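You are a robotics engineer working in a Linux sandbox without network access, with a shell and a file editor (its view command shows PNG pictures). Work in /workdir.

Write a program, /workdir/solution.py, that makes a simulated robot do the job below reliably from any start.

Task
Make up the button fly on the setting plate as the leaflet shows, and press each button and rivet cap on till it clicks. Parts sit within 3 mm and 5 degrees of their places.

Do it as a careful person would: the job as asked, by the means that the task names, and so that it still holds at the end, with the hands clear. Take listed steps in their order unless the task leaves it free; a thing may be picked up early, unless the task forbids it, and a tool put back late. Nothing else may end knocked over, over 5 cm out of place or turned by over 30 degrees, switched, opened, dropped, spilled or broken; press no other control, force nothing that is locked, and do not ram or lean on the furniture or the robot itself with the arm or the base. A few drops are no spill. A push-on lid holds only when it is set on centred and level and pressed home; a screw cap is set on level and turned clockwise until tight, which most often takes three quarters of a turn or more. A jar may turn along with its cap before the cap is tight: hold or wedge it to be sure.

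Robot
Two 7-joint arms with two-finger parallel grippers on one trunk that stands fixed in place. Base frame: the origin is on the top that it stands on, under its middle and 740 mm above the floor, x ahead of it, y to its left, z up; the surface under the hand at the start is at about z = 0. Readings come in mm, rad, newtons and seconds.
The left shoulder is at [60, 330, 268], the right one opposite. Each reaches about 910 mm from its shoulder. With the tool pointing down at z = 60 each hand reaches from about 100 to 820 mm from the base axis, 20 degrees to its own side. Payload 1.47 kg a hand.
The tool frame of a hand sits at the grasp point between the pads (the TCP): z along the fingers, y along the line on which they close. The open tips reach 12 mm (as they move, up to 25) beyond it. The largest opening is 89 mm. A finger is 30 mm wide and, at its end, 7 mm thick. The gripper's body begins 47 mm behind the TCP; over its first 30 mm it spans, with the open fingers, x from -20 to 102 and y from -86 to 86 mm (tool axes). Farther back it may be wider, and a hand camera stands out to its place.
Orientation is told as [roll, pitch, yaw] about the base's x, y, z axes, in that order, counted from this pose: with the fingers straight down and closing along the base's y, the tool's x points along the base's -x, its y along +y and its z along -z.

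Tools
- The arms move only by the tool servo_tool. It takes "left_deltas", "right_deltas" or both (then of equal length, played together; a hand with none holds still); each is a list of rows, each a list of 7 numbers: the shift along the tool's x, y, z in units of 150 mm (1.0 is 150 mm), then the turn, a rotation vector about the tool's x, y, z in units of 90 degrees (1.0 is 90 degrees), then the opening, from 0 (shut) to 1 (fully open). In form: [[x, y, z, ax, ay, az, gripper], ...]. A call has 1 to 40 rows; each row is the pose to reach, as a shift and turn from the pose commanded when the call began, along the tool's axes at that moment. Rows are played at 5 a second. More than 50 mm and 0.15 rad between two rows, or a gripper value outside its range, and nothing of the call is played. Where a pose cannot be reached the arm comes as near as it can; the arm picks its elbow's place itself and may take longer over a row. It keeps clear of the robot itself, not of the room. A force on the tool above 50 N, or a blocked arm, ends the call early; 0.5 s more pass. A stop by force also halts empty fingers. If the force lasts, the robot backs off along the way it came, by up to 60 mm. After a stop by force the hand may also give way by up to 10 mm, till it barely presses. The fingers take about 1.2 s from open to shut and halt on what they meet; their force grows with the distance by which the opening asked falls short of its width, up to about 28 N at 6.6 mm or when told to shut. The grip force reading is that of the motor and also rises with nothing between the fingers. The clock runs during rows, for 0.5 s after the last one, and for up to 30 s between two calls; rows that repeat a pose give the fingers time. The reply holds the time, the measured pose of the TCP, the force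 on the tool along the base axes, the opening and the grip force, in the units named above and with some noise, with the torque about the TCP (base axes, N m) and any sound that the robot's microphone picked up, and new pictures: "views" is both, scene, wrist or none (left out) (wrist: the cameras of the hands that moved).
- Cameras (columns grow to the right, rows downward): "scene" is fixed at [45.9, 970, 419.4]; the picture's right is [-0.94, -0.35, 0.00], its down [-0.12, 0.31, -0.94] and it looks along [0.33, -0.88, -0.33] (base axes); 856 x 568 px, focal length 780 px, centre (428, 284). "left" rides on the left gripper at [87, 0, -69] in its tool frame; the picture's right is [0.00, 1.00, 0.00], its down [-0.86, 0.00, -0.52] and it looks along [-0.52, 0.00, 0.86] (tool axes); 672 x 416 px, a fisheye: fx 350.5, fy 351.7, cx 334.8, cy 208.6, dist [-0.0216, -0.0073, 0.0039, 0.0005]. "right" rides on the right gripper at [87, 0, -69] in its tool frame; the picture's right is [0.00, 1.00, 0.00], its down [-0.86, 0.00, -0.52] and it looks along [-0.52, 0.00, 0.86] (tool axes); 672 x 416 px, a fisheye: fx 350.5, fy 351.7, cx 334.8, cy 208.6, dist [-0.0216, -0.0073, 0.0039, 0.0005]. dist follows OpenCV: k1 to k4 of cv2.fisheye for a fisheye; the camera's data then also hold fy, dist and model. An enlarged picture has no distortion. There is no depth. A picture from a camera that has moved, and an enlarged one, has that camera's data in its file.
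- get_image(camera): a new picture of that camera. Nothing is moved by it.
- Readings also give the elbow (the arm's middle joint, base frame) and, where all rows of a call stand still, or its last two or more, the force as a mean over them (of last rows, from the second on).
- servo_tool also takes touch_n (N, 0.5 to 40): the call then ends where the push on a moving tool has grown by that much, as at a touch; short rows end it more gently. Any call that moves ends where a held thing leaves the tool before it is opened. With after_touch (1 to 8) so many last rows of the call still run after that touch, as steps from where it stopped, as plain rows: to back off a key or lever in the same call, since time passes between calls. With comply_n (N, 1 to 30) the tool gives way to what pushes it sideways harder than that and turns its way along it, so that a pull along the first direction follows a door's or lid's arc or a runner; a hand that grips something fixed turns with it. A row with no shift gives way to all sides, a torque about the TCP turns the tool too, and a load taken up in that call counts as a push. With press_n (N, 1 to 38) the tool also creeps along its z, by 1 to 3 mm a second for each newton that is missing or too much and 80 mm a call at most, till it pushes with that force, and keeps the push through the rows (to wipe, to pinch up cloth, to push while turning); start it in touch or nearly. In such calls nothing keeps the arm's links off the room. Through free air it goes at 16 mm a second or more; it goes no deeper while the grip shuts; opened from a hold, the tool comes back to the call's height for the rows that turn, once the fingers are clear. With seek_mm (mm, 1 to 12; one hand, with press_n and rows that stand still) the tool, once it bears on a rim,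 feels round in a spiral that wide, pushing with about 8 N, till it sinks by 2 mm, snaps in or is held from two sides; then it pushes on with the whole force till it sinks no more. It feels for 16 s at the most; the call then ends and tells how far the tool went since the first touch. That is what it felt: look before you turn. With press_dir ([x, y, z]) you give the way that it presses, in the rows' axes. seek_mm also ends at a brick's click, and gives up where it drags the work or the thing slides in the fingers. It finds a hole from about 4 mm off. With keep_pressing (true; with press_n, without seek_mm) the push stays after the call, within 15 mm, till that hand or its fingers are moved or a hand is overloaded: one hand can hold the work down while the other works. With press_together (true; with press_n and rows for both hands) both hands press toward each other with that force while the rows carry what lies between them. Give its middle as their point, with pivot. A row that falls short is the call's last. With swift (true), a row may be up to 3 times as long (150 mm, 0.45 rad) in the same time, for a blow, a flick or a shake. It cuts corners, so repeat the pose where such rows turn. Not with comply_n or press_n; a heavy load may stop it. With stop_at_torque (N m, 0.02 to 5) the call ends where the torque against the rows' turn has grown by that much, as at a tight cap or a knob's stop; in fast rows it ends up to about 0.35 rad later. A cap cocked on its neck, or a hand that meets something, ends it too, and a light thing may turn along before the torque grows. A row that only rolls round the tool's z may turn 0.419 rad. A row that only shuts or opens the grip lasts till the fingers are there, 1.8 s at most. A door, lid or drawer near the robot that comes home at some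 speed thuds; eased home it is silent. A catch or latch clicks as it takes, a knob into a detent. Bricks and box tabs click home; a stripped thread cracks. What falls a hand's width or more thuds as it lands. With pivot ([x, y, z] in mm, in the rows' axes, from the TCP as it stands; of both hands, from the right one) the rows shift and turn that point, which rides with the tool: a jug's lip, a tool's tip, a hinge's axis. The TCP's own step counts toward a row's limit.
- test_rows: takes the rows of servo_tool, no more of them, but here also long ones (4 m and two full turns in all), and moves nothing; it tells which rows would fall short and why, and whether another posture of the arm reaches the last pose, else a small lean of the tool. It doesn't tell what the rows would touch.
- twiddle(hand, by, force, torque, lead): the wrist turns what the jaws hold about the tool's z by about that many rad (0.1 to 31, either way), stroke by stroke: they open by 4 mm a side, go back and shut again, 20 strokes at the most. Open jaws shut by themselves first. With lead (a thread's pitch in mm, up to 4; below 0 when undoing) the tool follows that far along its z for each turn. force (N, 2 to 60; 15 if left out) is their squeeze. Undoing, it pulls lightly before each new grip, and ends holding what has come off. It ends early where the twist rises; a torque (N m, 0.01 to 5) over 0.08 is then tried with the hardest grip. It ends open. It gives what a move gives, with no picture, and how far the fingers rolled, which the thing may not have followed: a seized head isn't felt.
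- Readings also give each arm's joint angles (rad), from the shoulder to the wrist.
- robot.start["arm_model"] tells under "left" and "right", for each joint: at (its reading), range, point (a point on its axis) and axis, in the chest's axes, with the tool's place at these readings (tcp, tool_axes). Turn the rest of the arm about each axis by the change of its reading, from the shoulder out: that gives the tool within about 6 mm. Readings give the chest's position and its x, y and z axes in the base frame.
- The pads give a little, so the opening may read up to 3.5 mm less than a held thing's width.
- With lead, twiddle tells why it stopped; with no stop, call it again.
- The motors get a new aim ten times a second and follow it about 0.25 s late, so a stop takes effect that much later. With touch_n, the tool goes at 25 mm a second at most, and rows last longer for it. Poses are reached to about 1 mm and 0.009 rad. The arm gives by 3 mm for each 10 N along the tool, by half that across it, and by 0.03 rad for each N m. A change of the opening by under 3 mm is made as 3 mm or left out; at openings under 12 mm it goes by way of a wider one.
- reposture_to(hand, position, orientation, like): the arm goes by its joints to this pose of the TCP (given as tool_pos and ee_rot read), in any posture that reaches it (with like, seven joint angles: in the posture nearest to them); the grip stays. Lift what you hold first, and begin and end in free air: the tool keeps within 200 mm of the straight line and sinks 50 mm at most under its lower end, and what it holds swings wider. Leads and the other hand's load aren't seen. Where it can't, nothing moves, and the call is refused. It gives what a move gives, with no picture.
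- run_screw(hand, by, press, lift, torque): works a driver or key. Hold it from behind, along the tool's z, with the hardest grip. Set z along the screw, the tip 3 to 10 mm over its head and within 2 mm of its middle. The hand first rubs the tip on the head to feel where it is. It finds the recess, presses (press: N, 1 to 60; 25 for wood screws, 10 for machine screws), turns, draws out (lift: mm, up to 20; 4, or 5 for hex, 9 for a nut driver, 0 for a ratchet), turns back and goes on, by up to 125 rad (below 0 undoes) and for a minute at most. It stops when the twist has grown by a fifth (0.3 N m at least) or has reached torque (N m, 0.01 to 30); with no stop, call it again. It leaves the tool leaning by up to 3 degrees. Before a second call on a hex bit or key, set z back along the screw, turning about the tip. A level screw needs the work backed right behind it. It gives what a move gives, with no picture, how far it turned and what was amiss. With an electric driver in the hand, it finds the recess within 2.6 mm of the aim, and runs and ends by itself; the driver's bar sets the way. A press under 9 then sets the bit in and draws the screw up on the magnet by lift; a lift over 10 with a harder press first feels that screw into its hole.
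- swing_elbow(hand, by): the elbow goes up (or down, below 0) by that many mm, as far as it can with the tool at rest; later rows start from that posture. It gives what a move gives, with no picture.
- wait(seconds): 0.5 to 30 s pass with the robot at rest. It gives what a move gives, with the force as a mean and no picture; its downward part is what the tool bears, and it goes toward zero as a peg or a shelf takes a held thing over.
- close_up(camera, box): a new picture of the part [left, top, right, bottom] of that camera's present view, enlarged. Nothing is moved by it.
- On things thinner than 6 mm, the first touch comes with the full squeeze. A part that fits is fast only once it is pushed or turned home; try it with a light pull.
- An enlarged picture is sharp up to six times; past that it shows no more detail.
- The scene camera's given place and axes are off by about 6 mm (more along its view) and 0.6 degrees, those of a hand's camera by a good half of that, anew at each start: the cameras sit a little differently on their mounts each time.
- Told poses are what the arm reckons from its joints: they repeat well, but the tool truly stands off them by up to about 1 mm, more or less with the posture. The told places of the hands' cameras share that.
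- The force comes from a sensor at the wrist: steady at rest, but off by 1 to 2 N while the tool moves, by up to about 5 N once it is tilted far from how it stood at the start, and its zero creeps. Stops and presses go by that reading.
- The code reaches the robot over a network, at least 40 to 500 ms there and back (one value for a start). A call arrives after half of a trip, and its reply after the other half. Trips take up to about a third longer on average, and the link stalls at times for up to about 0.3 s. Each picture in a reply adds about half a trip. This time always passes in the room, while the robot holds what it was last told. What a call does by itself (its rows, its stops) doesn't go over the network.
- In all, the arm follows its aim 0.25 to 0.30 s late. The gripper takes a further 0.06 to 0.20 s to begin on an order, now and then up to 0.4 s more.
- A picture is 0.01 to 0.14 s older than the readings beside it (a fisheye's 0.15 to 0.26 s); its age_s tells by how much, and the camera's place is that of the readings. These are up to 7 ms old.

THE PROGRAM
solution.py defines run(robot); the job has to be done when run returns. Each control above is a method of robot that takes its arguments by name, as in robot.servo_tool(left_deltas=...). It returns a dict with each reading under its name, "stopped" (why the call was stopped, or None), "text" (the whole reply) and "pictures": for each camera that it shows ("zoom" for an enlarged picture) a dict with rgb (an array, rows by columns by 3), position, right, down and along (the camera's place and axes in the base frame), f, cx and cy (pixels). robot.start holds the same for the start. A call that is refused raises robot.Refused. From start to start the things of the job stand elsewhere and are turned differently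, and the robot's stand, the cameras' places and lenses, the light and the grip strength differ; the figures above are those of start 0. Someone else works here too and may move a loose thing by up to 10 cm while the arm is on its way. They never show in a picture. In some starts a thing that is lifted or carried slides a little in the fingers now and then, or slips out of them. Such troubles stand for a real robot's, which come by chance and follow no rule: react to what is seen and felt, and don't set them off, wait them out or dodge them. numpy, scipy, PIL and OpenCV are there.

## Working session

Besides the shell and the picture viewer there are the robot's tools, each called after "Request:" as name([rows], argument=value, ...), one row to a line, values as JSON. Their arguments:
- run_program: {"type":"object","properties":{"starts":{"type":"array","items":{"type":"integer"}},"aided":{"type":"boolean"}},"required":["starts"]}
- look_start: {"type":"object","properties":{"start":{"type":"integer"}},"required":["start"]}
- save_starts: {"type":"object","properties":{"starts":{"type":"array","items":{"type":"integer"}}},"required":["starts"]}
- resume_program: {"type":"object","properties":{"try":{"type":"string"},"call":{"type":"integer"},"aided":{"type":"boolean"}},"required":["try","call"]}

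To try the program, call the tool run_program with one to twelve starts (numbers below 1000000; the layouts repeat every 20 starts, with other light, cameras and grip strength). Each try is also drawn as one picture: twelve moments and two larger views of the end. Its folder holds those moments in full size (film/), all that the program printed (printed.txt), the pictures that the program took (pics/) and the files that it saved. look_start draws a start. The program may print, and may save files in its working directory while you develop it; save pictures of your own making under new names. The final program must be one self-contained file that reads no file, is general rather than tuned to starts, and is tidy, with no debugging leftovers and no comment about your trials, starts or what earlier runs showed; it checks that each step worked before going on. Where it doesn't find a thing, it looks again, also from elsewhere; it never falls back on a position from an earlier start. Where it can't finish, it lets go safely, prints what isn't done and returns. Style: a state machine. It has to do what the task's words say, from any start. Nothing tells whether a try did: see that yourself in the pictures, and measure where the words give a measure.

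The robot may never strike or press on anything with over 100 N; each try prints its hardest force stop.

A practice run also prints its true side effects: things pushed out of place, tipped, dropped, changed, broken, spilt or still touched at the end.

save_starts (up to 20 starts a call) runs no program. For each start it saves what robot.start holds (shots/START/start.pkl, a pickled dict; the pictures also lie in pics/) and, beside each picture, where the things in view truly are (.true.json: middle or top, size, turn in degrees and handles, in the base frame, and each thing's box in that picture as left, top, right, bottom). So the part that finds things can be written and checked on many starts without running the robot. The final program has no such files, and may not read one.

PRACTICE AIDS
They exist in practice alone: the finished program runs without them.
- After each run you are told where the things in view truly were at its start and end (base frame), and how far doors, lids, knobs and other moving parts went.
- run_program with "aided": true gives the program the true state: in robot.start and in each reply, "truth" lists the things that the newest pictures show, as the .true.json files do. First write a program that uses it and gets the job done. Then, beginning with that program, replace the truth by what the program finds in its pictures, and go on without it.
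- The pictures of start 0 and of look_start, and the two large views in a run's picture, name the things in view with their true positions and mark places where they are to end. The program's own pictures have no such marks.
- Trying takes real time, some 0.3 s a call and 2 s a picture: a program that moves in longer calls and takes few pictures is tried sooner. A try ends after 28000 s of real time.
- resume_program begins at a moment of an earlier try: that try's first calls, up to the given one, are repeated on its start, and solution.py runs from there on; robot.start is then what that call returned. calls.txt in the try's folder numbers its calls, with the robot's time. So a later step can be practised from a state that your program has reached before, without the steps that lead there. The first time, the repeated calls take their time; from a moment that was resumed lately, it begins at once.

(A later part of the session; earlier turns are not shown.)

```bash
cd /workdir; cat dev/src/30_bench.py dev/src/40_arm.py; cat dev/src/90_debug.py dev/src/93_cal.py dev/src/91_survey.py
```

```text
# --------------------------------------------------------------------------------------------
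# What stands where
# --------------------------------------------------------------------------------------------

class Block:
    """A box between two corners of a frame, with its upright edges rounded."""

    def __init__(self, frame, low, high, rounding=0.0):
        low, high = np.array(low, float), np.array(high, float)
        self.to_own = inverse(frame @ shift((low + high) / 2))
        self.half, self.rounding = (high - low) / 2, rounding

    def distance(self, points):
        beyond = abs(apply(self.to_own, points)) - self.half
        x, y, z = beyond[..., 0] + self.rounding, beyond[..., 1] + self.rounding, beyond[..., 2]
        return self._joined(self._joined(x, y) - self.rounding, z)

    @staticmethod
    def _joined(a, b):
        return np.where((a > 0) & (b > 0), np.sqrt(a * a + b * b), np.maximum(a, b))

    def hides(self, eye, points):
        start = apply(self.to_own, points)
        way = apply(self.to_own, eye) - start + 1e-9
        first, second = (-self.half - start) / way, (self.half - start) / way
        enter = np.minimum(first, second).max(axis=-1)
        leave = np.maximum(first, second).min(axis=-1)
        crossed = (enter < leave) & (leave > 0) & (enter < 1)
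        if not self.rounding or not crossed.any():
            return crossed
        nearest = -(start * way)[..., :2].sum(axis=-1) / (way ** 2)[..., :2].sum(axis=-1)
        nearest = np.clip(nearest, np.maximum(enter, 0), np.minimum(leave, 1))
        return crossed & (self.distance(points + nearest[..., None] * (eye - points)) < 0.01)


def pillar(frame, radius, bottom, top):
    return Block(frame, (-radius, -radius, bottom), (radius, radius, top), radius)


class Solids:
    def __init__(self, blocks):
        self.blocks = list(blocks)

    def distance(self, points):
        return functools.reduce(np.minimum, (block.distance(points) for block in self.blocks))

    def hide(self, eye, points):
        points = points + 1.5 * unit(eye - points)
        return np.any([block.hides(eye, points) for block in self.blocks], axis=0)

    def near(self, point, reach):
        return Solids(block for block in self.blocks if block.distance(point) < reach)


class Part:
    """A thing of the job: its pose, and the views that this rests on."""

    def __init__(self, shape, pose, views=()):
        self.shape, self.pose, self.views = shape, pose, list(views)

    @property
    def middle(self):
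        return apply(self.pose, self.shape.middle)

    def blocks(self):
        if self.shape is DENIM:
            return [Block(self.pose, (-21, -175, -4), (21, 21, 0)),
                    Block(self.pose, (-112, -21, -4), (21, 21, 0))]
        if self.shape in SMALL:
            return [pillar(self.pose, piece[:, 1].max(), piece[0, 0], piece[-1, 0])
                    for piece in self.shape.pieces]
        prop = 150 * UP * (self.shape is LEAFLET)
        return [Block(self.pose, self.shape.low - prop, self.shape.high)]


# The wooden rests on which the denim and the patch are laid out, as x and y spans under them.
RESTS = {DENIM: [(-25, 25, -92, -84), (-25, 25, -3, 5), (-109, -59, -8, 0)],
         PATCH: [(-18, -11, -24, 24), (11, 18, -24, 24)]}
REST_TOPS = {DENIM: MAT.thickness + 14, PATCH: MAT.thickness + 12}
FAR = 2000.0


class Bench:
    """The table, the robot's stand, and everything that has been found on the table."""

    def __init__(self, shoulders):
        base = np.eye(4)
        self.stand = [pillar(base, 20, 0, FAR), pillar(base, 48, 0, 60),
                      Block(base, (-110, -32, 45), (88, 32, 105))]
        for x, y, z in shoulders:
            self.stand += [pillar(shift((x, y, 0)), 66, 0, 14), pillar(shift((x, y, 0)), 48, 0, z)]
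        self.fixed = self.stand + [Block(base, (-FAR, -FAR, -FAR), (FAR, FAR, 0))]
        # The arms keep within these bounds, where the room's walls may stand.
        self.bounds = [Block(base, (-FAR, -FAR, 0), (FAR, shoulders[:, 1].min() - 160, FAR)),
                       Block(base, (670, -FAR, 0), (FAR, FAR, FAR))]
        self.plate = self.mat = self.leaflet = None
        self.rests, self.loose, self.fitted = [], [], []
        self.homes = {}  # where the denim and the patch were first found

    def furniture(self):
        found = [thing for thing in (self.plate, self.mat, self.leaflet) if thing]
        return self.fixed + self.rests + [block for thing in found for block in thing.blocks()]

    def blocks(self, without=None):
        parts = [part for part in self.loose + self.fitted if part is not without]
        return self.furniture() + self.bounds + [b for part in parts for b in part.blocks()]

    def supports(self, without=None):
        """All that a small part can lie on or be hidden by."""
        flat = [part for part in self.loose + self.fitted
                if part.shape in FLATS and part is not without]
        return Solids(self.furniture() + [block for part in flat for block in part.blocks()])

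    def level_at(self, points, without=None):
        """The height of the surface at these points."""
        heights = np.arange(0, 30.5, 0.5)
        column = np.asarray(points)[..., None, :] * (1, 1, 0) + (heights[:, None] - 0.25) * UP
        level = Solids(b for b in self.supports(without).blocks if abs(b.to_own[2, 2]) > 0.9)
        return ((level.distance(column) < 0) * heights).max(axis=-1)

    def hit(self, view, point):
        """Where a small part would be that shows at this point."""
        line = view.at_height(point, np.arange(36, 4, -1)[:, None])
        return line[(self.supports().distance(line - 5.5 * UP) < 0).argmax()]

    def add(self, part):
        self.loose.append(part)
        shape = part.shape
        if shape in RESTS and shape not in self.homes:
            self.homes[shape] = part.pose
            self.rests += [Block(part.pose, (x0, y0, -20), (x1, y1, -shape.thickness))
                           for x0, x1, y0, y1 in RESTS[shape]]


# --------------------------------------------------------------------------------------------
# The arms
# --------------------------------------------------------------------------------------------

FULL_OPENING = 89.0
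FINGER_HALF = 15.0
FINGER_THICKNESS = 7.0
TOUCH = 2.0


def finger_reach(opening):
    """How far the fingertips stand out beyond the TCP; they swing on 55 mm links."""
    return np.sqrt(55.0 ** 2 - (opening / 2 - 8.5) ** 2) - 30.0


TIP_FACE = shift((FINGER_HALF, 0, finger_reach(0) - 1.25)) @ turn("y", np.pi / 2)  # as it shows


def finger_points(shut, opening):
    """Points, in the tool frame, on the space that the fingertips sweep between two openings."""
    outline = [(x, 0) for x in np.linspace(-FINGER_HALF, FINGER_HALF, 11)]
    outline += itertools.product((-FINGER_HALF, 0, FINGER_HALF), (2, 4.5, 7, 10, 15))
    faces = [(shut / 2, shut), ((shut + opening) / 4 + FINGER_THICKNESS / 2, shut),
             (opening / 2 + FINGER_THICKNESS, opening)]
    return np.array([(x, side * y, finger_reach(width) - back)
                     for x, back in outline for y, width in faces for side in (-1, 1)])


def hand_balls(opening):
    """Centres and radii, in the tool frame, of balls that cover the hand above its fingertips."""
    tip, gap = finger_reach(opening), opening / 2
    half = [(8, gap + 7, tip - 25, 8), (-8, gap + 7, tip - 25, 8), (8, gap + 9, tip - 41, 9),
            (-8, gap + 9, tip - 41, 9), (0, gap + 28, tip - 62, 19), (0, 30, -75, 26),
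            (0, 16, -108, 39), (-47, 9, -95, 10), (-47, 9, -108, 10), (-47, 9, -121, 10),
            (0, 42, -170, 14)]
    balls = np.array([(x, side * y, z, r) for x, y, z, r in half for side in (-1, 1)]
                     + [(93, 0, -87, 23), (65, 0, -110, 16)])
    return balls[:, :3], balls[:, 3]


def hand_screens(pose, opening):
    """The blocks with which the hand hides things from its own camera."""
    tip, gap = finger_reach(opening), opening / 2 - 0.25
    sizes = [(FINGER_HALF + 0.4, 8, 0.4), (FINGER_HALF + 1, 15, -16), (22, 50, -46)]
    return [Block(pose @ turn("z", side), (-x, gap, -200), (x, gap + thickness, tip + end))
            for x, thickness, end in sizes for side in (0, np.pi)]


class Chain:
    """An arm's joints and links. It solves for postures with the elbow upright."""

    RADII = np.array([54, 52, 50, 52, 54, 54, 48, 50, 46, 38, 44, 44, 46, 42, 41])
    ELBOW, WRIST = 4, 12  # the first ball of the forearm, and of the wrist

    def __init__(self, model, chest):
        self.at, self.limits = np.array(model["at"]), np.array(model["range"])
        self.points = apply(chest, model["point"])
        self.axes = unit(np.array(model["axis"]) @ chest[:3, :3].T)
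        self.tool = shift(model["tcp"])
        self.tool[:3, :3] = np.array(model["tool_axes"]).T
        self.tool = chest @ self.tool
        self.shoulder = self.points[1]

    def forward(self, joints):
        """For rows of joint angles: the tool's poses, and a point and the axis of each joint."""
        carried = np.tile(np.eye(4), (len(joints), 1, 1))
        points, axes = [], []
        for angles, point, axis in zip((joints - self.at).T, self.points, self.axes):
            points.append(carried[:, :3, :3] @ point + carried[:, :3, 3])
            axes.append(carried[:, :3, :3] @ axis)
            frame = shift(point) @ along(axis)
            carried = carried @ frame @ turn("z", angles) @ inverse(frame)
        return carried @ self.tool, np.stack(points, axis=1), np.stack(axes, axis=1)

    def solve(self, goals):
        """Joint angles for these tool poses, and whether each is within the arm's range."""
        way = goals[:, :3, 3] - 150 * goals[:, :3, 2] - self.shoulder
        joints = np.tile([0, 0.2, 0, 2.1, 0, 0.85, 0], (len(goals), 1))
        joints[:, 0] = np.arctan2(way[:, 1], way[:, 0]) * np.sign(self.axes[0, 2])
        used = [0, 1, 3, 4, 5]
        for _ in range(16):
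            tools, points, axes = self.forward(joints)
            tcp, pointing = tools[:, None, :3, 3], tools[:, None, :3, 2]
            rates = np.concatenate([np.cross(axes, tcp - points) / 300, np.cross(axes, pointing)],
                                   axis=2)[:, used]
            error = np.hstack([(goals - tools)[:, :3, 3] / 300, (goals - tools)[:, :3, 2]])
            change = np.linalg.solve(rates @ rates.transpose(0, 2, 1) + 1e-3 * np.eye(5),
                                     rates @ error[..., None])[..., 0]
            joints[:, used] += change / np.maximum(1, 2.5 * abs(change).max(axis=1))[:, None]
        wanted = (tools[:, :3, :2] * goals[:, :3, :1]).sum(axis=1)
        roll_sense = np.sign(self.axes[6] @ self.tool[:3, 2])
        joints[:, 6] = np.arctan2(wanted[:, 1], wanted[:, 0]) * roll_sense
        within = (joints > self.limits[:, 0] + 0.14) & (joints < self.limits[:, 1] - 0.14)
        return joints, within.all(axis=1) & (length(error) < 0.004) & (joints[:, 3] > 0.7)

    def balls(self, joints):
        """The tool's poses, and the centres of balls (RADII) that cover the links."""
        tools, points, axes = self.forward(joints)
        shoulder, top, elbow, wrist, flange = (points[:, k] for k in (1, 2, 3, 4, 6))
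        out = axes * np.sign(self.shoulder[1])  # the housings bulge to the side
        upper, tool = unit(top - shoulder), tools[:, :3, 2]
        fore = axes[:, 4] * np.sign((axes[:, 4] * (wrist - elbow)).sum(axis=1))[:, None]
        return tools, np.stack([
            shoulder, shoulder - 75 * out[:, 1], shoulder + 90 * upper - 65 * out[:, 1],
            shoulder + 180 * upper, elbow, elbow + 80 * out[:, 3],
            wrist - 250 * fore + 65 * out[:, 3], wrist - 180 * fore,
            wrist - 120 * fore + 20 * out[:, 5], wrist - 60 * fore + 65 * out[:, 5],
            wrist + 60 * out[:, 5], wrist, flange - 105 * tool, flange - 50 * tool, flange], axis=1)

    def blocks(self, joints):
        return [pillar(shift(centre), radius, -radius, radius)
                for centre, radius in zip(self.balls(joints[None])[1][0], self.RADII)]


def told_camera(picture):
    pose = shift(picture["position"])
    axes = np.array([picture["right"], picture["down"], picture["along"]]).T
    pose[:3, :3] = Rotation.from_matrix(axes).as_matrix()
    return pose


class Arm:
    """One arm: its readings, its moves and its camera.

    `aim` is the best guess of the pose last commanded, from which rows are counted.
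    `bias` carries the arm's own readings into the frame that both arms share.
    """

    def __init__(self, robot, side):
        self.robot, self.side = robot, side
        chest = shift(robot.start["chest position"])
        chest[:3, :3] = np.array(robot.start["chest axes"]).T
        self.chain = Chain(robot.start["arm_model"][side], chest)
        self.bias, self.load = np.zeros(3), np.zeros((0, 3))
        self.clicked = self.parked = False
        self._read(robot.start)
        self.aim, self.opening = self.pose, min(self.width, FULL_OPENING)
        self.lens = robot.start["pictures"][side]
        self.mount = self.told_mount = inverse(self.pose) @ told_camera(self.lens)

    def _read(self, reply):
        def reading(name):
            return np.array(reply[f"{self.side}_{name}"], float)

        self.pose = shift(reading("tool_pos") + self.bias)
        self.pose[:3, :3] = Rotation.from_euler("xyz", reading("ee_rot")).as_matrix() @ DOWN[:3, :3]
        self.joints, self.force = reading("joint angles"), reading("contact_force")
        self.width = float(reading("width"))
        sounds = " ".join(line for line in reply["text"].splitlines() if "heard" in line)
        self.clicked = self.clicked or "snap" in sounds or "click" in sounds

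    def correct(self, offset):
        """Shift the frame in which this arm's readings are taken."""
        self.bias = self.bias + offset
        self.pose, self.aim = shift(offset) @ self.pose, shift(offset) @ self.aim

    def _call(self, control, **arguments):
        try:
            return getattr(self.robot, control)(**arguments)
        except self.robot.Refused as refusal:
            raise NoWay(f"{control} was refused: {refusal}") from refusal

    def move(self, *legs, opening=None, hold=0, touch=None, trim=0.3):
        """Go straight through the legs, each (pose, mm a row). Tells whether a touch ended it.

        trim: the share of this move's miss that the next one makes up for; 0 for a hand under load.
        """
        self.opening = self.opening if opening is None else opening
        poses, start = [], self.aim
        for goal, step in legs:
            way, rotation = (goal - start)[:3, 3], rotation_between(start, goal)
            count = int(np.ceil(max(length(way) / step, length(rotation) / 0.1, 1)))
            poses += [nudged(start, way * k / count, rotation * k / count, start[:3, 3])
                      for k in range(1, count + 1)]
            start = goal
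        rows = [np.r_[relative[:3, 3] / 150, rotation_between(np.eye(4), relative) / (np.pi / 2),
                      self.opening / FULL_OPENING].tolist()
                for relative in inverse(self.aim) @ np.array(poses + [start] * hold or [start])]
        reply = self._call("servo_tool", **{f"{self.side}_deltas": rows},
                           **({"touch_n": touch} if touch else {}))
        self._read(reply)
        stopped = reply["stopped"] or ""
        miss = (self.pose - start)[:3, 3]
        if stopped or (length(miss) > 4 and trim):
            self.aim = self.pose
            if touch and "as much as was asked" in stopped:
                return True
            raise Setback(stopped or f"the {self.side} hand fell short")
        twist = rotation_between(start, self.pose)
        self.aim = nudged(start, trim * miss, trim * twist, start[:3, 3])
        return False

    def descend(self, pose, halts, step, end):
        """Come down on a pose till something is touched, halting at these heights to steer."""
        for height in halts:
            if self.move((raised(pose, height), 3), touch=TOUCH, trim=0.7):
                return
        self.move((raised(pose, halts[-1] - step), 1), (raised(pose, end), step), touch=TOUCH)

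    def swing(self, goal, joints):
        """Go by the joints to this pose, in the posture given."""
        angles = Rotation.from_matrix((goal @ DOWN)[:3, :3]).as_euler("xyz")
        self.parked = False
        reply = self._call("reposture_to", hand=self.side, like=joints.tolist(),
                           position=(goal[:3, 3] - self.bias).tolist(), orientation=angles.tolist())
        self._read(reply)
        self.aim = goal
        if reply["stopped"] or length((self.pose - goal)[:3, 3]) > 5:
            self.aim = self.pose
            raise Setback(reply["stopped"] or f"the {self.side} arm fell short")

    def rest(self):
        """Let the arm come to rest, and read it again."""
        self._read(self._call("wait", seconds=0.5))

    def shot(self, points=None, margin=0.0):
        """A picture, whole or enlarged round the points, with the tool's pose as it was read."""
        if points is None:
            picture = self._call("get_image", camera=self.side)["pictures"][self.side]
        else:
            rays = apply(inverse(self.pose @ self.mount), np.reshape(points, (-1, 3)))
            pixels = pixels_of(self.lens, rays)
            pad = 1.1 * margin * self.lens["f"] / length(rays).min()
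            size = np.array(self.lens["rgb"].shape[1::-1])
            span = np.clip(np.ptp(pixels, axis=0) + 2 * pad, 112, size)
            corner = np.clip((pixels.min(axis=0) + pixels.max(axis=0) - span) / 2, 0, size - span)
            box = np.r_[corner, corner + span].astype(int).tolist()
            picture = self._call("close_up", camera=self.side, box=box)["pictures"]["zoom"]
        tool = told_camera(picture) @ inverse(self.told_mount)  # finer than the angles read
        tool[:3, 3] = self.pose[:3, 3] - self.bias
        self.pose = shift(self.bias) @ tool
        return picture, tool, self.joints, self.width

    def view(self, shot, screens):
        picture, tool, joints, width = shot
        tool = shift(self.bias) @ tool
        return View(picture, tool @ self.mount,
                    Solids(screens + hand_screens(tool, width) + self.chain.blocks(joints)))




# ---------------- development only ----------------
import pickle, time, traceback
np.set_printoptions(suppress=True, precision=2, linewidth=250)
_S = {'job': None, 'n': 0, 'clock': 0, 't0': time.time()}
def _log(*a):
    with open('log.txt', 'a') as f: print('%6.1f' % _S['clock'], *a, file=f)
def _plain(x):
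    if isinstance(x, View): return ('View', x.n)
    if isinstance(x, (Turned, Flat)): return ('Shape', x.name)
    if isinstance(x, Block): return ('Block', x.to_own, x.half, x.rounding)
    if isinstance(x, Part): return ('Part', x.shape.name, x.pose, [v.n for v in x.views])
    if isinstance(x, Match): return ('Match', x.shape.name, x.pose, x.share, x.evidence)
    if isinstance(x, Seat): return ('Seat', x.shape.name, x.place)
    if isinstance(x, Arm): return ('Arm', {k: v for k, v in vars(x).items() if k not in ('robot', 'chain', 'lens')})
    if isinstance(x, (list, tuple)): return [_plain(y) for y in x]
    if isinstance(x, dict) or callable(x) or np.size(x) > 9999: return None
    return x
def _short(x):
    if isinstance(x, View): return 'v%d' % x.n
    if isinstance(x, (Turned, Flat)): return x.name
    if isinstance(x, Seat): return 'seat'
    if isinstance(x, Arm): return x.side
    if isinstance(x, Grip): return 'grip(%s %s direct=%s w=%s cost=%.1f lean=%.0f inhand=%s)' % (x.arm.side, _short(x.part), x.direct, x.width, x.cost, tilt_of(x.pose @ DOWN) / DEGREE, _short(inverse(x.pose) @ x.part.pose))
    if isinstance(x, (Part, Match)): return '%s%s/%.0f' % (x.shape.name, apply(x.pose, x.shape.middle), tilt_of(x.pose) / DEGREE) + (' s=%.2f e=%.0f' % (x.share, x.evidence) if isinstance(x, Match) else '')
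    if isinstance(x, (list, tuple)): return '[' + ' '.join(_short(y) for y in x) + ']'
    if isinstance(x, np.ndarray) and x.shape == (4, 4): return '%s z%s' % (x[:3, 3], np.array2string(x[:3, 2], precision=3))
    if isinstance(x, dict) or callable(x) or np.size(x) > 99: return '.'
    return str(x)
def _trace(cls, name):
    raw = cls.__dict__[name]; static = isinstance(raw, staticmethod); f = getattr(cls, name)
    def g(*a, **k):
        args = a if static else a[1:]
        b = _S['job'].bench
        rec = [name, _plain(args), {key: _plain(v) for key, v in vars(b).items()}]
        text = _short(args); t = time.time()
        r = f(*a, **k)
        _log('    ', name, text, '->', _short(r), '(%.1fs)' % (time.time() - t))
        with open('events.pkl', 'ab') as o: pickle.dump(rec + [None if isinstance(r, Grip) else _plain(r)], o)
        return r
    setattr(cls, name, staticmethod(g) if static else g)
for _n in ('identify', 'identify_flat', 'recess_in', 'held_in', 'is_seated', 'refit', 'find_plate', 'find_leaflet', '_sight_fingertips', '_scan', '_new_spots'): _trace(Finder, _n)
_trace(Job, '_best_grip')
_vi = View.__init__
def _view_init(self, picture, camera, screens):
    _vi(self, picture, camera, screens); _S['n'] += 1; self.n = _S['n']
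    with open('views.pkl', 'ab') as o: pickle.dump((self.n, {k: v for k, v in picture.items() if k != 'rgb'}, camera, _plain(screens.blocks)), o)
View.__init__ = _view_init
_ac = Arm._call
def _call(self, control, **k):
    try: r = _ac(self, control, **k)
    except Setback as e: _log('        REFUSED', self.side, self.joints, np.array(k.get('like', 0)), np.array(k.get('position', 0)), e); raise
    _S['calls'] = _S.get('calls', 0) + 1
    if 'clock' in r and self.side + '_tool_pos' in r:
        _S['clock'] = r['clock']; s = self.side + '_'
        _log('        #%d' % _S['calls'], control[:6], self.side, np.array(r[s + 'tool_pos']) + self.bias, 'rot', r[s + 'ee_rot'], 'F', r[s + 'contact_force'], 'w', r[s + 'width'], (r['stopped'] or '')[:110],
             *[l for l in r['text'].splitlines() if 'heard' in l], *(['q', np.array(r[s + 'joint angles']), 'dq %.2f' % abs(np.array(k['like']) - r[s + 'joint angles']).max()] if 'like' in k else []))
    return r
Arm._call = _call
_am = Arm.move
def _move(self, *legs, **k):
    if legs and (k.get('touch') or k.get('trim') == 0): _log('          aim', legs[-1][0][:3, 3], Rotation.from_matrix((legs[-1][0] @ DOWN)[:3, :3]).as_euler('xyz').round(3).tolist())
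    return _am(self, *legs, **k)
Arm.move = _move
_ls = least_squares
def least_squares(f, x, **k):
    s = _ls(f, x, **k); _log('     BA', s.x, 'rms %.3f max %.2f n %d' % (np.sqrt((s.fun ** 2).mean() * 1.5), abs(s.fun).max(), len(s.fun))); return s
def _state(name):
    f = getattr(Job, name)
    def g(self):
        _log(name.upper(), 'real %.0f' % (time.time() - _S['t0']))
        try: return f(self)
        except Setback as e: _log('  SETBACK', name, e); raise
        except Exception: _log(traceback.format_exc()); raise
    g.__name__ = name; setattr(Job, name, g)
for _n in [n for n in vars(Job) if not n.startswith('_') and n != 'run']: _state(_n)
def run(robot):
    _S['job'] = job = Job(robot)
    pickle.dump({k: v for k, v in robot.start.items()}, open('start.pkl', 'wb'))
    job.run()
    print('clock %.0f real %.0f views %d' % (_S['clock'], time.time() - _S['t0'], _S['n']))
def search(self):
    self.finder.find_leaflet(); print('leaflet', (self.bench.leaflet.pose - self.bench.plate.pose)[:3, 3])
Job.search = search; SETBACKS_A_SEAT = 2
def _stop(self):
    for p in self.bench.loose: _log('FOUND', _short(p))
    print(len(self.bench.loose), 'found; missing', [(s.name, n) for s, n in self._missing().items()])
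Job.choose = _stop
SETBACKS_A_STEP = 1
```

```bash
cd /workdir; cat dev/src/50_plan.py; ls runs/025_start120/pics | head -20; cat runs/025_start120/printed.txt | head -30; ls runs | tr '\n' ' ' | cut -c1-3000
```

```text
# --------------------------------------------------------------------------------------------
# Planning moves and grips
# --------------------------------------------------------------------------------------------

CLUTTER_TOP = 38.0  # nothing that lies on the table is higher
FOREARM_MARGIN, HAND_MARGIN = 19.0, 27.0  # the robot refuses to bring them nearer to itself
HOVER = 50.0  # the height of the fingertips, or of what they hold, between jobs
REGRIP_COST = 15.0  # of a grip after which the part has to be set down and taken again
# Where a view cannot be had as asked: so many times as far off, and so much more aslant.
VIEW_CHANGES = [(1, 0), (1, 0), (1.35, 0), (1, 0.25), (1.35, 0.25), (1.8, 0), (1, 0.5), (1.8, 0.4)]
PARKED = {"left": (0.85, 0.1, -1.22, 1.5, 0.0, 1.65), "right": (1.25, 0.1, -1.22, 1.5, 0.0, 1.65)}
SET_DOWNS = DOWN @ turn("y", np.radians(np.arange(-23, 68, 5)))  # above 0 the camera is on top
SPINS = {DENIM: 1, PATCH: 2, **dict.fromkeys(SMALL, 36)}  # ways round in which a part can be fitted


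def opening_for(width):
    return max(width + 8, 14)


def release_costs(shape, in_hand, width):
    """For each of the SET_DOWNS: how far a small part held like this is from standing."""
    tips = [(side * FINGER_HALF, 0, finger_reach(width)) for side in (-1, 1)]
    tilts = tilt_of(SET_DOWNS @ in_hand)
    falls = np.maximum(0, lowest(SET_DOWNS @ in_hand, shape.cloud) - lowest(SET_DOWNS, tips))
    return (12 * (tilts > shape.steady) + 12 * tilts + 40 * np.maximum(0, tilts - np.pi / 2)
            + 0.6 * falls + 4 * np.maximum(0, falls - 5))


def holds_of_turned(shape, direct):
    """Ways to hold a small part: square on to fit it, or else to stand it up somewhere."""
    if direct:
        asides = (9, 10.5) if shape in PINS else (0, 3, -3, 6, -6, 9, -9, 11, -11)
        choices = itertools.product(shape.bands[:1], [0.0], asides, [shape.bite, shape.bite - 1])
    else:
        asides = (0, 4, -4, 7, -7, 9, -9, 10.5, -10.5, 11.5, -11.5, 12.5, -12.5)
        pitches = spread(np.pi, 5 * DEGREE)
        choices = itertools.product(shape.bands, pitches, asides, (2.3, 3, 4, 5.5))
    for (height, width), pitch, aside, bite in choices:
        tool = (shift(height * UP) @ DOWN @ turn("y", pitch)
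                @ shift((-aside, 0, bite - finger_reach(width))))
        cloud = apply(inverse(tool), shape.cloud)
        x, y, z = cloud.T
        if ((abs(x) < FINGER_HALF + 0.7) & (abs(y) > width / 2 + 0.2) & (z < 26)).any():
            continue  # a wider part of it would come between the pads
        if direct:
            cost = 0.15 * abs(aside - asides[0]) + 3 * (shape.bite - bite)
        else:
            cost = (REGRIP_COST + release_costs(shape, inverse(tool), width).min() + abs(pitch)
                    + 0.5 * max(0, abs(aside) - 9) + 2 * max(0, 3 - bite))
        yield tool, width, cost


def holds_of_flat(shape, direct):
    """Ways to hold the denim or the patch by two opposite edges: square on to fit it, or else
    also askew, to take it back to its rests."""
    if shape is DENIM:
        spans = [(0, 42, y, abs(y + 57) / 20) for y in (-57, -45, -76, -95, -120)]
        spans += [(np.pi / 2, 42, y, y / 10) for y in (45, 66) if not direct]
    else:
        spans = [(0, 68, y, abs(y) / 4) for y in (0, 7, -7, 14, -14, 20, -20)]
        spans += [(np.pi / 2, 34, y, 3 + abs(y) / 4) for y in (0, 12, -12, 24, -24)]
    depths = (1.2, 0.2, -0.6) if direct else (2, 0.5, -1, -2.5)  # of the fingertips, below it
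    skews = [(0.0, 0.0)] if direct else itertools.product(spread(0.15, 0.05), spread(0.3, 0.3))
    choices = itertools.product(spans, (-1, 1), depths, skews)
    for (yaw, width, along_it, cost), way, depth, (roll, pitch) in choices:
        tips = shift((0, along_it, FINGER_HALF * np.sin(abs(pitch)) - shape.thickness - depth))
        tool = (turn("z", yaw) @ tips @ turn("y", roll) @ turn("x", pitch)
                @ shift(finger_reach(width) * UP) @ turn("z", way * np.pi / 2) @ DOWN)
        cost += 3 * (depths[0] - depth) + 2 * width * abs(roll) + 40 * abs(pitch)
        yield tool, width, cost + REGRIP_COST * (not direct)


@functools.lru_cache(maxsize=None)
def holds_of(shape, direct):
    """Tool poses in the part's frame, with their widths and costs."""
    holds = (holds_of_turned if shape in SMALL else holds_of_flat)(shape, direct)
    return [np.array(column) for column in zip(*holds)]


class Grip:
    """A way to take a part; it is direct if the part can be fitted without setting it down."""

    def __init__(self, arm, part, pose, hover, width, cost):
        self.arm, self.part, self.pose, self.hover = arm, part, pose, hover
        self.width, self.cost, self.direct = width, cost, False


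class Obstacles(Solids):
    """All that an arm must not touch, and of that what belongs to the robot's own body."""

    def __init__(self, things, body):
        super().__init__(dict.fromkeys(things + body))
        self.body = Solids(body)


class Planner:
    """Chooses poses that an arm reaches with room to spare, and takes it there.

    One arm works at a time; the other waits in its parked posture.
    """

    def __init__(self, bench, arms):
        self.bench, self.arms = bench, arms
        self.tried = []  # grips made so far; one that failed is not chosen again at once
        self.shunned = {arm: [] for arm in arms}  # postures to which no way was found
        self.trails = {arm: [] for arm in arms}  # postures passed so far
        self.taken = []  # spots that looked free, but where something was felt

    def other(self, arm):
        return next(other for other in self.arms if other is not arm)

    @staticmethod
    def parking(arm):
        return np.append(PARKED[arm.side], np.clip(arm.joints[6], -2.6, 2.6))

    def obstacles(self, arm, without=None, as_it_stands=False):
        """What this arm must keep clear of, with the other arm parked or as it stands."""
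        other = self.other(arm)
        joints = other.joints if as_it_stands or other.parked else self.parking(other)
        hand = Block(other.chain.forward(joints[None])[0][0], (-40, -86, -150), (105, 86, 25), 30)
        return Obstacles(self.bench.blocks(without),
                         self.bench.stand + other.chain.blocks(joints) + [hand])

    @staticmethod
    def room(arm, joints, solids, opening):
        """The tool's poses in these postures, and the room to spare round the hand and the links:
        from anything, and from the robot's own body."""
        tools, links = arm.chain.balls(joints)
        centres, radii = hand_balls(opening)
        moving = np.hstack([links[:, Chain.ELBOW:], apply(tools, centres)])
        sizes = np.append(Chain.RADII[Chain.ELBOW:], radii)
        numbers = Chain.ELBOW + np.arange(len(sizes))
        upper_arm = (length(moving[:, :, None] - links[:, None, :Chain.ELBOW])
                     - Chain.RADII[:Chain.ELBOW]).min(axis=2)
        body = solids.body.distance(moving)
        body = np.where(numbers < Chain.WRIST, body - FOREARM_MARGIN,
                        np.minimum(body, upper_arm) - HAND_MARGIN) - sizes
        things = solids.distance(moving) - np.where(numbers < len(Chain.RADII), 10, 2) - sizes
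        return tools, np.minimum(things, body).min(axis=1), body.min(axis=1)

    def reach(self, arm, poses, solids, opening):
        """Postures for these poses, and the effort of each: infinite where there is none."""
        joints, solved = arm.chain.solve(poses)
        _, room, from_body = self.room(arm, joints, solids, opening)
        swing, elbow, wrist = joints[:, 0], joints[:, 3], abs(joints[:, 5])
        strains = [swing - 1.6, elbow - 2.8, 1.1 - elbow, 0.2 - wrist, (12 - from_body) / 20]
        effort = 0.5 * abs(joints - arm.joints).max(axis=1) + 8 * np.maximum(0, strains).sum(axis=0)
        for posture in self.shunned[arm]:
            effort += 10 * (abs(joints - posture).max(axis=1) < 0.4)
        return joints, np.where(solved & (room > 0), effort, np.inf)

    def route(self, arm, end, hints=()):
        """Postures to pass through on the way to this one; the hints may be among them."""
        solids = self.obstacles(arm, as_it_stands=True)
        tips = np.vstack([finger_points(arm.width, arm.width)[::6], arm.load])

        def spare(joints):
            tools, room, _ = self.room(arm, joints, solids, arm.width)
            points = apply(tools, tips)
            gaps = np.minimum(solids.distance(points) - 6, points[..., 2] - CLUTTER_TOP - 4)
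            return tools[:, :3, 3], np.minimum(room, gaps.min(axis=1))

        ends = np.array([arm.joints, end])
        vias = np.vstack([self._vias(arm, ends), *hints])
        stops = np.vstack([ends, vias[spare(vias)[1] > 0]])
        places, room = spare(stops)
        allowed = min(0, *(room[:2] - 1))
        costs = abs(stops[:, None] - stops).max(axis=2) + 0.5 + places[:, 2] / 200
        costs += abs(stops[:, 1]) < 0.1  # with the upper arm plumb, the posture is ill defined

        @functools.lru_cache(maxsize=None)
        def is_clear(first, second):
            count = 3 + int(abs(stops[first] - stops[second]).max() / 0.05)
            passed, gaps = spare(np.linspace(stops[first], stops[second], count))
            stray = length(passed - np.linspace(passed[0], passed[-1], count)).max()
            sink = min(passed[0, 2], passed[-1, 2]) - passed[:, 2].min()
            return gaps.min() >= allowed and stray < 160 and sink < 35

        while True:
            before = dijkstra(costs, indices=0, return_predecessors=True)[1]
            if before[1] < 0:
                raise NoWay(f"no free way for the {arm.side} arm")
            path = [1]
            while path[0]:
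                path.insert(0, before[path[0]])
            blocked = next((leg for leg in zip(path, path[1:]) if not is_clear(*leg)), None)
            if not blocked:
                return stops[path[1:-1]]
            costs[blocked] = np.inf

    def _vias(self, arm, ends):
        """Postures that may help between these two: higher, drawn in, aloft, or used lately."""
        ends = np.vstack([ends, ends.mean(axis=0)])
        tools = arm.chain.forward(ends)[0]
        tools[2, 2, 3] = tools[:2, 2, 3].mean()
        inward = unit((arm.chain.shoulder - tools[:, :3, 3]) * (1, 1, 0))
        joints, solved = arm.chain.solve(np.vstack(
            [shift(rise * UP + pull * inward) @ tools
             for rise in (12, 50, 120, 220) for pull in (0, 130, -90)]))
        aloft = [(swing, lean, 0, 2 - lean, 0, np.pi - 2, roll)
                 for swing in (0.3, 0.9) for lean in (-0.25, 0.25) for roll in ends[:, 6]]
        return np.vstack([joints[solved], *aloft, *self.trails[arm][-4:]])

    def _go(self, arm, goal, joints):
        """Go to a pose and posture, planning the rest of the way anew from each stop."""
        vias = self.route(arm, joints)
        for _ in range(8):
            self.trails[arm].append(arm.joints)
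            if not len(vias):
                arm.swing(goal, joints)
                return
            arm.swing(arm.chain.forward(vias[:1])[0][0], vias[0])
            vias = self.route(arm, joints, vias[1:])
        raise NoWay(f"the {arm.side} arm does not get there")

    def park(self, arm):
        if not arm.parked:
            joints = self.parking(arm)
            self._go(arm, arm.chain.forward(joints[None])[0][0], joints)
            arm.parked = True

    def travel(self, arm, goal):
        self.park(self.other(arm))
        joints = arm.chain.solve(goal[None])[0][0]
        try:
            self._go(arm, goal, joints)
        except NoWay:
            self.shunned[arm].append(joints)
            raise

    def look_at(self, point, distance, slant, penalty=None, arms=None):
        """Bring a camera to see a point from this far and this slant; gives the arm that does.

        penalty(eyes, joints) adds a cost to each viewpoint.
        """
        viewpoints = (self._viewpoint(point, distance * farther, slant + lower, penalty, arms)
                      for farther, lower in VIEW_CHANGES)
        for arm, pose in itertools.islice(filter(None, viewpoints), 4):
            with contextlib.suppress(NoWay):
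                self.travel(arm, pose)
                arm.rest()
                return arm
        raise NoWay("no camera can be brought to see that place")

    def _viewpoint(self, point, distance, slant, penalty, arms):
        """The arm and the tool's pose for such a view, or None."""
        yaws, sights = (a.ravel() for a in np.meshgrid(full_turn(24), np.radians((7, 15, 24))))
        rays = distance * np.stack([-np.sin(sights), 0 * sights, np.cos(sights)], axis=1)
        best, least = None, np.inf
        for arm in arms or self.arms:
            poses = (shift(point) @ turn("z", yaws) @ DOWN @ turn("y", sights - slant)
                     @ shift(-arm.mount[:3, 3] - rays))
            solids = self.obstacles(arm)
            joints, costs = self.reach(arm, poses, solids, arm.width)
            eyes, tips = (poses @ arm.mount)[:, :3, 3], apply(poses, finger_points(0, arm.width))
            costs += abs(sights - slant) + 3 * (sights.max() - sights) + 5 * arm.parked
            costs += 3 * self.bench.supports().hide(eyes, point)
            costs += penalty(eyes, joints) if penalty else 0
            balls, radii = hand_balls(arm.width)
            gaps = np.hstack([solids.distance(apply(poses, balls)) - radii, solids.distance(tips)])
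            cramped = (gaps.min(axis=1) < 12) | (tips[..., 2].min(axis=1) < HOVER)
            costs[cramped | Solids(self.bench.stand).hide(eyes, point)] = np.inf
            if costs.min() < least:
                best, least = (arm, poses[costs.argmin()]), costs.min()
        return best

    def _holds(self, arm, part, direct):
        """Tool poses round the part that leave room for the fingers, with widths and costs."""
        holds, widths, costs = holds_of(part.shape, direct)
        frames, solids = part.pose[None], self.obstacles(arm, part)
        if part.shape in SMALL:
            upright = tilt_of(part.pose) < 0.01
            frame = turn("z", yaw_of(self.bench.mat.pose)) if upright else along(part.pose[:3, 2])
            spins = full_turn(24 if upright and not direct else 72)
            frames = shift(part.pose[:3, 3]) @ frame @ turn("z", spins)
        else:  # with this hold it must be possible to put it back
            homes = self.bench.homes[part.shape] @ turn("z", full_turn(SPINS[part.shape]))
            costs = costs + np.min([self.reach(arm, home @ holds, solids, FULL_OPENING)[1]
                                    for home in homes], axis=0) / 10
        poses, widths = (frames[:, None] @ holds).reshape(-1, 4, 4), np.tile(widths, len(frames))
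        lean, roll = tilt_of(poses @ DOWN), abs(poses[:, 2, 1])
        steep = (lean < (25 if direct else 50) * DEGREE) & (roll < 0.35)
        nearby, gaps = solids.near(part.middle, part.shape.radius + 45), np.zeros(len(poses))
        for width in np.unique(widths):
            fingers = finger_points(width, opening_for(width))
            fingers = np.vstack([fingers, fingers[::3] - 14 * UP])
            for chunk in np.array_split(np.flatnonzero(steep & (widths == width)), 40):
                gaps[chunk] = nearby.distance(apply(poses[chunk], fingers)).min(axis=1)
        costs = np.tile(costs, len(frames)) + 2 * lean + 8 * roll + np.maximum(0, 2.2 - gaps) ** 2
        keep = (gaps > 0.4) & np.isfinite(costs)
        return poses[keep], widths[keep], costs[keep]

    def _staleness(self, poses):
        """A cost for each of these tool poses that is like one tried before."""
        costs = np.zeros(len(poses))
        for old in self.tried:
            _, apart_y, apart_z, apart = length((poses - old)[:, :3].transpose(2, 0, 1))
            costs += (apart < 20) * (3 * (apart_y < 0.45) + 4 * (apart_z < 0.12))
        return costs

    def grip(self, arm, part, direct):
        """The best way for this arm to take the part, or None."""
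        poses, widths, costs = self._holds(arm, part, direct)
        if not len(poses):
            return None
        costs += self._staleness(poses)
        order = np.argsort(costs)  # go on with the best of all, and the best of each orientation
        _, firsts = np.unique(np.rint(100 * poses[order, :3, :3].reshape(-1, 9)).astype(int),
                              axis=0, return_index=True)
        keep = np.union1d(order[:300], order[firsts])
        poses, widths, costs = poses[keep], widths[keep], costs[keep]
        rises = HOVER - lowest(poses, finger_points(17, 17)[::6])
        backs = np.maximum(25, rises / -poses[:, 2, 2]) + 45 * (part.shape in FLATS)
        hovers, solids = poses @ shift(np.outer(-backs, UP)), self.obstacles(arm, part)
        for stops in (poses, hovers):
            costs += self.reach(arm, stops, solids, opening_for(widths.max()))[1] / 2
        eyes, cloud = (hovers @ arm.mount)[:, None, :3, 3], apply(part.pose, part.shape.cloud)
        costs += 1.5 * self.bench.supports(part).hide(eyes, cloud).mean(axis=1) ** 0.5
        k = costs.argmin()
        best = Grip(arm, part, poses[k], hovers[k], widths[k], costs[k])
        return best if np.isfinite(best.cost) else None

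    def _shoves(self, part, stroke, solids):
        """The poses, with their costs, from which the shut fingertips can make this stroke."""
        frame = shift(part.middle) @ turn("z", np.arctan2(stroke[1], stroke[0]))
        cloud, tips = apply(inverse(frame) @ part.pose, part.shape.cloud), finger_points(0, 0)
        asides, leans, skews = (a.ravel() for a in
                                np.meshgrid(spread(15, 1.5), spread(0.3, 0.15), full_turn(24)))
        poses = (shift(np.outer(asides, (0, 1, 0))) @ turn("x", leans) @ turn("z", skews) @ DOWN
                 @ shift(-finger_reach(0) * UP))
        x, y, z = apply(poses, tips).T
        missed = (cloud[:, 1:2] < y.min(axis=0)) | (cloud[:, 1:2] > y.max(axis=0))
        offsets = [cloud[:, 0].min() - x.max(axis=0) - 4, 0 * asides,
                   cloud[:, 2].min() - z.min(axis=0)]
        poses = frame @ shift(np.transpose(offsets)) @ poses
        costs = 0.2 * abs(asides) + 10 * abs(leans) + 4 * abs(np.sin(2 * skews))
        costs += 3 * abs(np.cos(skews)) + 25 * missed.mean(axis=0) ** 3 + self._staleness(poses)
        for way in np.linspace(0, stroke, 2 + int(length(stroke) / 12)):
            free = solids.distance(apply(poses, tips) + way + 3 * UP).min(axis=1) > 2
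            poses, costs = poses[free], costs[free]
        return poses, costs

    def shove(self, part):
        """How to slide a hemmed-in part out to open ground: the arm, the pose above the place
        where it begins, the pose there, and the stroke."""
        solids = Solids(self.bench.blocks(part)).near(part.middle, 330)
        ways, best, least = circle(8) @ self.bench.mat.pose[:3, :3].T, None, np.inf
        for stroke in np.vstack([far * ways for far in (280, 210, 140, 70, 30)]):
            poses, costs = self._shoves(part, stroke, solids)
            hemmed = solids.distance(part.middle + stroke + 30 * circle(16)) < 0
            costs += 10 * (hemmed & np.roll(hemmed, 8)).any() + 12 * hemmed.mean()
            costs += 30 * (solids.distance(part.middle + stroke) < 0) + length(stroke) / 200
            for arm in self.arms:
                poses, costs = poses[costs < least], costs[costs < least]
                if not len(poses):
                    break
                efforts = self.reach(arm, shift(stroke) @ poses, self.obstacles(arm), 0)[1]
                cost, pose, hover = self.lowering(arm, poses, arm.load, 0, costs + efforts)
                if cost < least:
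                    best, least = (arm, hover, pose, stroke), cost
        if not best:
            raise Setback(f"there is no way to take the {part.shape.name} or to slide it")
        return best

    def lowering(self, arm, poses, cloud, opening, costs=0.0):
        """Of these poses, the best to come straight down to, as (cost, pose, pose above it)."""
        low = lowest(poses, np.vstack([cloud, finger_points(opening, opening)]))
        hovers = shift(np.outer(np.maximum(HOVER - low, 20), UP)) @ poses
        solids = self.obstacles(arm)
        for stops in (poses, hovers):
            costs = costs + self.reach(arm, stops, solids, opening)[1] / 2
        return costs.min(), poses[costs.argmin()], hovers[costs.argmin()]

    def fitting(self, arm, shape, seat, in_hand, width):
        """How this arm can put the part that it holds like this in its seat."""
        poses = seat @ turn("z", full_turn(SPINS[shape])) @ inverse(in_hand)
        beside = [block for part in self.bench.loose + self.bench.fitted for block in part.blocks()
                  if part.shape in SMALL and length((part.pose - seat)[:2, 3]) > 8]
        fingers = apply(poses, finger_points(width, opening_for(width)))
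        gaps = Solids(self.bench.fixed + beside).distance(fingers).min(axis=1)
        costs = 4 * np.maximum(0, 3 - gaps)
        if shape in (BUTTON, CAP):  # the arm gives way outward under load: let a pad take that
            costs += 2 * abs(poses[:, :3, 0] @ unit((seat[:3, 3] - arm.chain.shoulder) * (1, 1, 0)))
        return self.lowering(arm, poses, apply(in_hand, shape.cloud), width, costs)

    def setting_down(self, arm, shape, in_hand):
        """How this arm can put down what it holds: a small part as upright as can be."""
        if shape in FLATS:
            return self.fitting(arm, shape, self.bench.homes[shape], in_hand, arm.width)
        spots = apply(self.bench.mat.pose, grid(spread(120, 20), spread(300, 20)).reshape(-1, 3))
        spots[:, 2] = self.bench.level_at(spots)
        even = (self.bench.level_at(spots[:, None] + 28 * circle(8)) == spots[:, 2:]).all(axis=1)
        things = [block for part in self.bench.loose + self.bench.fitted for block in part.blocks()]
        things += Part(DENIM, self.bench.plate.pose).blocks() + self.bench.rests
        things += [pillar(shift(spot), 10, -FAR, FAR) for spot in self.taken]
        space = Solids(things).distance(spots)
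        ranges = np.array([length((spots - other.chain.shoulder)[:, :2]) for other in self.arms])
        costs = (np.maximum(0, abs(ranges - 480) - 130).sum(axis=0) / 20
                 + np.maximum(0, 55 - space) / 6 + 99 * (~even | (space < 22)))
        chosen = []
        for k in np.argsort(costs):
            if costs[k] < 99 and all(length(spots[k] - spots[other]) > 50 for other in chosen):
                chosen.append(k)
        releases = release_costs(shape, in_hand, arm.width)
        spot, yaw, lean = (a.ravel() for a in
                           np.meshgrid(chosen[:8], full_turn(24), np.argsort(releases)[:5]))
        poses = turn("z", yaw) @ SET_DOWNS[lean] @ shift(-apply(in_hand, shape.middle))
        cloud = apply(in_hand, shape.cloud)
        low = lowest(poses, np.vstack([cloud, finger_points(arm.width, arm.width)]))
        poses = shift(spots[spot] - np.outer(low, UP)) @ poses
        return self.lowering(arm, poses, cloud, arm.width + 12, costs[spot] + releases[lean])


000_left.json
000_left.png
000_right.json
000_right.png
000_scene.json
000_scene.png
008_right.json
008_right.png
011_right.json
011_right.png
015_right.json
015_right.png
018_right.json
018_right.png
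022_right.json
022_right.png
026_right.json
026_right.png
034_right.json
034_right.png
survey: the setting plate is not to be seen
survey: the setting plate is not to be seen
survey: the setting plate is not to be seen
survey: the setting plate is not to be seen
survey: the setting plate is not to be seen
survey: the setting plate is not to be seen
survey: the setting plate is not to be seen
survey: the setting plate is not to be seen
survey: the setting plate is not to be seen
survey: the setting plate is not to be seen
survey: the setting plate is not to be seen
survey: the setting plate is not to be seen
survey: the setting plate is not to be seen
survey: the setting plate is not to be seen
Not fitted: 5 x tack, 2 x rivet post, 1 x denim, 1 x leather patch, 5 x button, 2 x rivet cap
002_start0 003_start2 004_start2 005_start2 006_start2 006_start6 007_start1 007_start2 007_start7 008_start10 008_start11 008_start14 008_start15 008_start16 008_start18 008_start19 008_start2 008_start4 008_start6 008_start7 008_start9 009_start0 010_start22 010_start25 010_start26 010_start27 010_start28 010_start29 010_start30 010_start31 010_start33 010_start34 010_start35 010_start36 011_start22 011_start25 011_start29 011_start31 011_start33 011_start35 011_start40 011_start41 012_start25 012_start26 012_start28 012_start29 012_start31 012_start35 012_start36 012_start40 012_start41 012_start43 012_start58 012_start59 013_start24 013_start32 013_start37 013_start38 013_start45 013_start47 013_start48 013_start51 013_start54 013_start55 013_start56 013_start60 014_start32 014_start37 014_start42 014_start45 014_start46 014_start47 014_start48 014_start49 014_start50 014_start53 014_start54 014_start60 015_start32 015_start37 015_start42 015_start61 015_start63 015_start64 015_start67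 015_start70 015_start71 015_start74 015_start75 015_start79 016_start80 016_start81 016_start82 016_start83 016_start84 016_start85 016_start86 016_start87 016_start88 016_start89 016_start90 016_start91 017_start100 017_start80 017_start84 017_start86 017_start92 017_start93 017_start94 017_start95 017_start96 017_start97 017_start98 017_start99 018_start92 019_start0 019_start1 019_start12 019_start17 019_start20 019_start21 019_start23 019_start3 019_start32 019_start37 019_start5 019_start8 020_start0 020_start1 020_start12 020_start17 020_start20 020_start23 020_start3 020_start32 020_start37 020_start5 020_start8 020_start84 021_start101 021_start102 021_start103 021_start104 021_start105 021_start106 021_start107 021_start108 021_start109 021_start110 021_start111 021_start112 022_start0 022_start1 022_start10 022_start18 022_start2 022_start6 022_start7 022_start9 023_start0 023_start1 023_start10 023_start18 023_start2 023_start6 023_start7 023_start9 024_start0 024_start1 024_start13 024_start15 024_start18 024_start3 024_start5 024_start9 025_start113 025_start114 025_start115 025_start116 025_start117 025_start118 025_start119 025_start120 025_start121 025_start123 025_start126 025_start129 
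```

```bash
cd /workdir; grep -h " BA " runs/*/log.txt | sed 's/.*BA \[//; s/\].*//' | python -c "
import sys,numpy as np
a=np.array([[float(x) for x in l.split()] for l in sys.stdin if len(l.split())==9])
np.set_printoptions(suppress=True,precision=2,linewidth=200)
print(len(a)); print(a.mean(0)); print(a.std(0)); print(a.min(0)); print(a.max(0))
al=a[:,:3]@np.array([-.52,0,.86]); print('along',al.std(),np.sort(al)[[0,1,2,3,4,5,-6,-5,-4,-3,-2,-1]])
"; cat runs/025_start120/pics/008_right.json; cat runs/025_start117/pics/000_right.json; cat dev/pic.py
```

```text
303
[-0.05 -0.33 -0.49 -0.17 -0.02 -0.04 -0.28 -0.57 -0.05]
[2.96 2.41 3.45 0.79 0.65 0.79 2.02 2.3  1.2 ]
[ -8.37  -6.91 -11.21  -2.19  -1.56  -2.03  -9.51  -8.78  -5.35]
[7.14 6.59 8.47 2.59 1.88 2.12 5.46 7.53 3.6 ]
along 3.8659472804455226 [-11.84  -9.49  -9.2   -9.2   -9.19  -9.17   7.57   8.18   8.25   8.38   8.41  10.29]
{"position": [401.9, 80.4, 482.4], "right": [-0.0026, -1.0, -0.001], "down": [-0.9559, 0.0022, 0.2938], "along": [-0.2938, 0.0017, -0.9559], "f": 350.5, "cx": 334.8, "cy": 208.6, "fy": 351.7, "dist": [-0.0216, -0.0073, 0.0039, 0.0005], "model": "fisheye", "age_s": 0.211}{"position": [381.4, -279.1, 324.6], "right": [-0.0001, 1.0, 0.001], "down": [0.8563, -0.0004, 0.5165], "along": [0.5165, 0.0008, -0.8563], "f": 350.5, "cx": 334.8, "cy": 208.6, "fy": 351.7, "dist": [-0.0216, -0.0073, 0.0039, 0.0005], "model": "fisheye", "age_s": 0.233}import json,cv2,numpy as np
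def load(p):
    p=p[:-4] if p.endswith('.png') else p
    d=json.load(open(p+'.json'))
    for k in ('position','right','down','along','dist'):
        if k in d: d[k]=np.array(d[k])
    d['rgb']=cv2.imread(p+'.png')[:,:,::-1].copy(); return d
def proj(d,P):
    v=(np.asarray(P,float)-d['position'])@np.array([d['right'],d['down'],d['along']]).T
    if d.get('model')=='fisheye':
        r=np.hypot(v[...,0],v[...,1])+1e-9; t=np.arctan2(r,v[...,2]); k=d['dist']
        s=t*(1+k[0]*t**2+k[1]*t**4+k[2]*t**6+k[3]*t**8)/r
    else: s=1/v[...,2]
    return np.stack([d['cx']+d['f']*s*v[...,0],d['cy']+d.get('fy',d['f'])*s*v[...,1]],-1)
def ortho(d,x0,x1,y0,y1,z,res):
    X,Y=np.meshgrid(np.arange(x1,x0,-res),np.arange(y1,y0,-res),indexing='ij')
    u=proj(d,np.stack([X,Y,0*X+z],-1)).astype(np.float32)
    return cv2.remap(d['rgb'],u[...,0],u[...,1],cv2.INTER_LINEAR)
```

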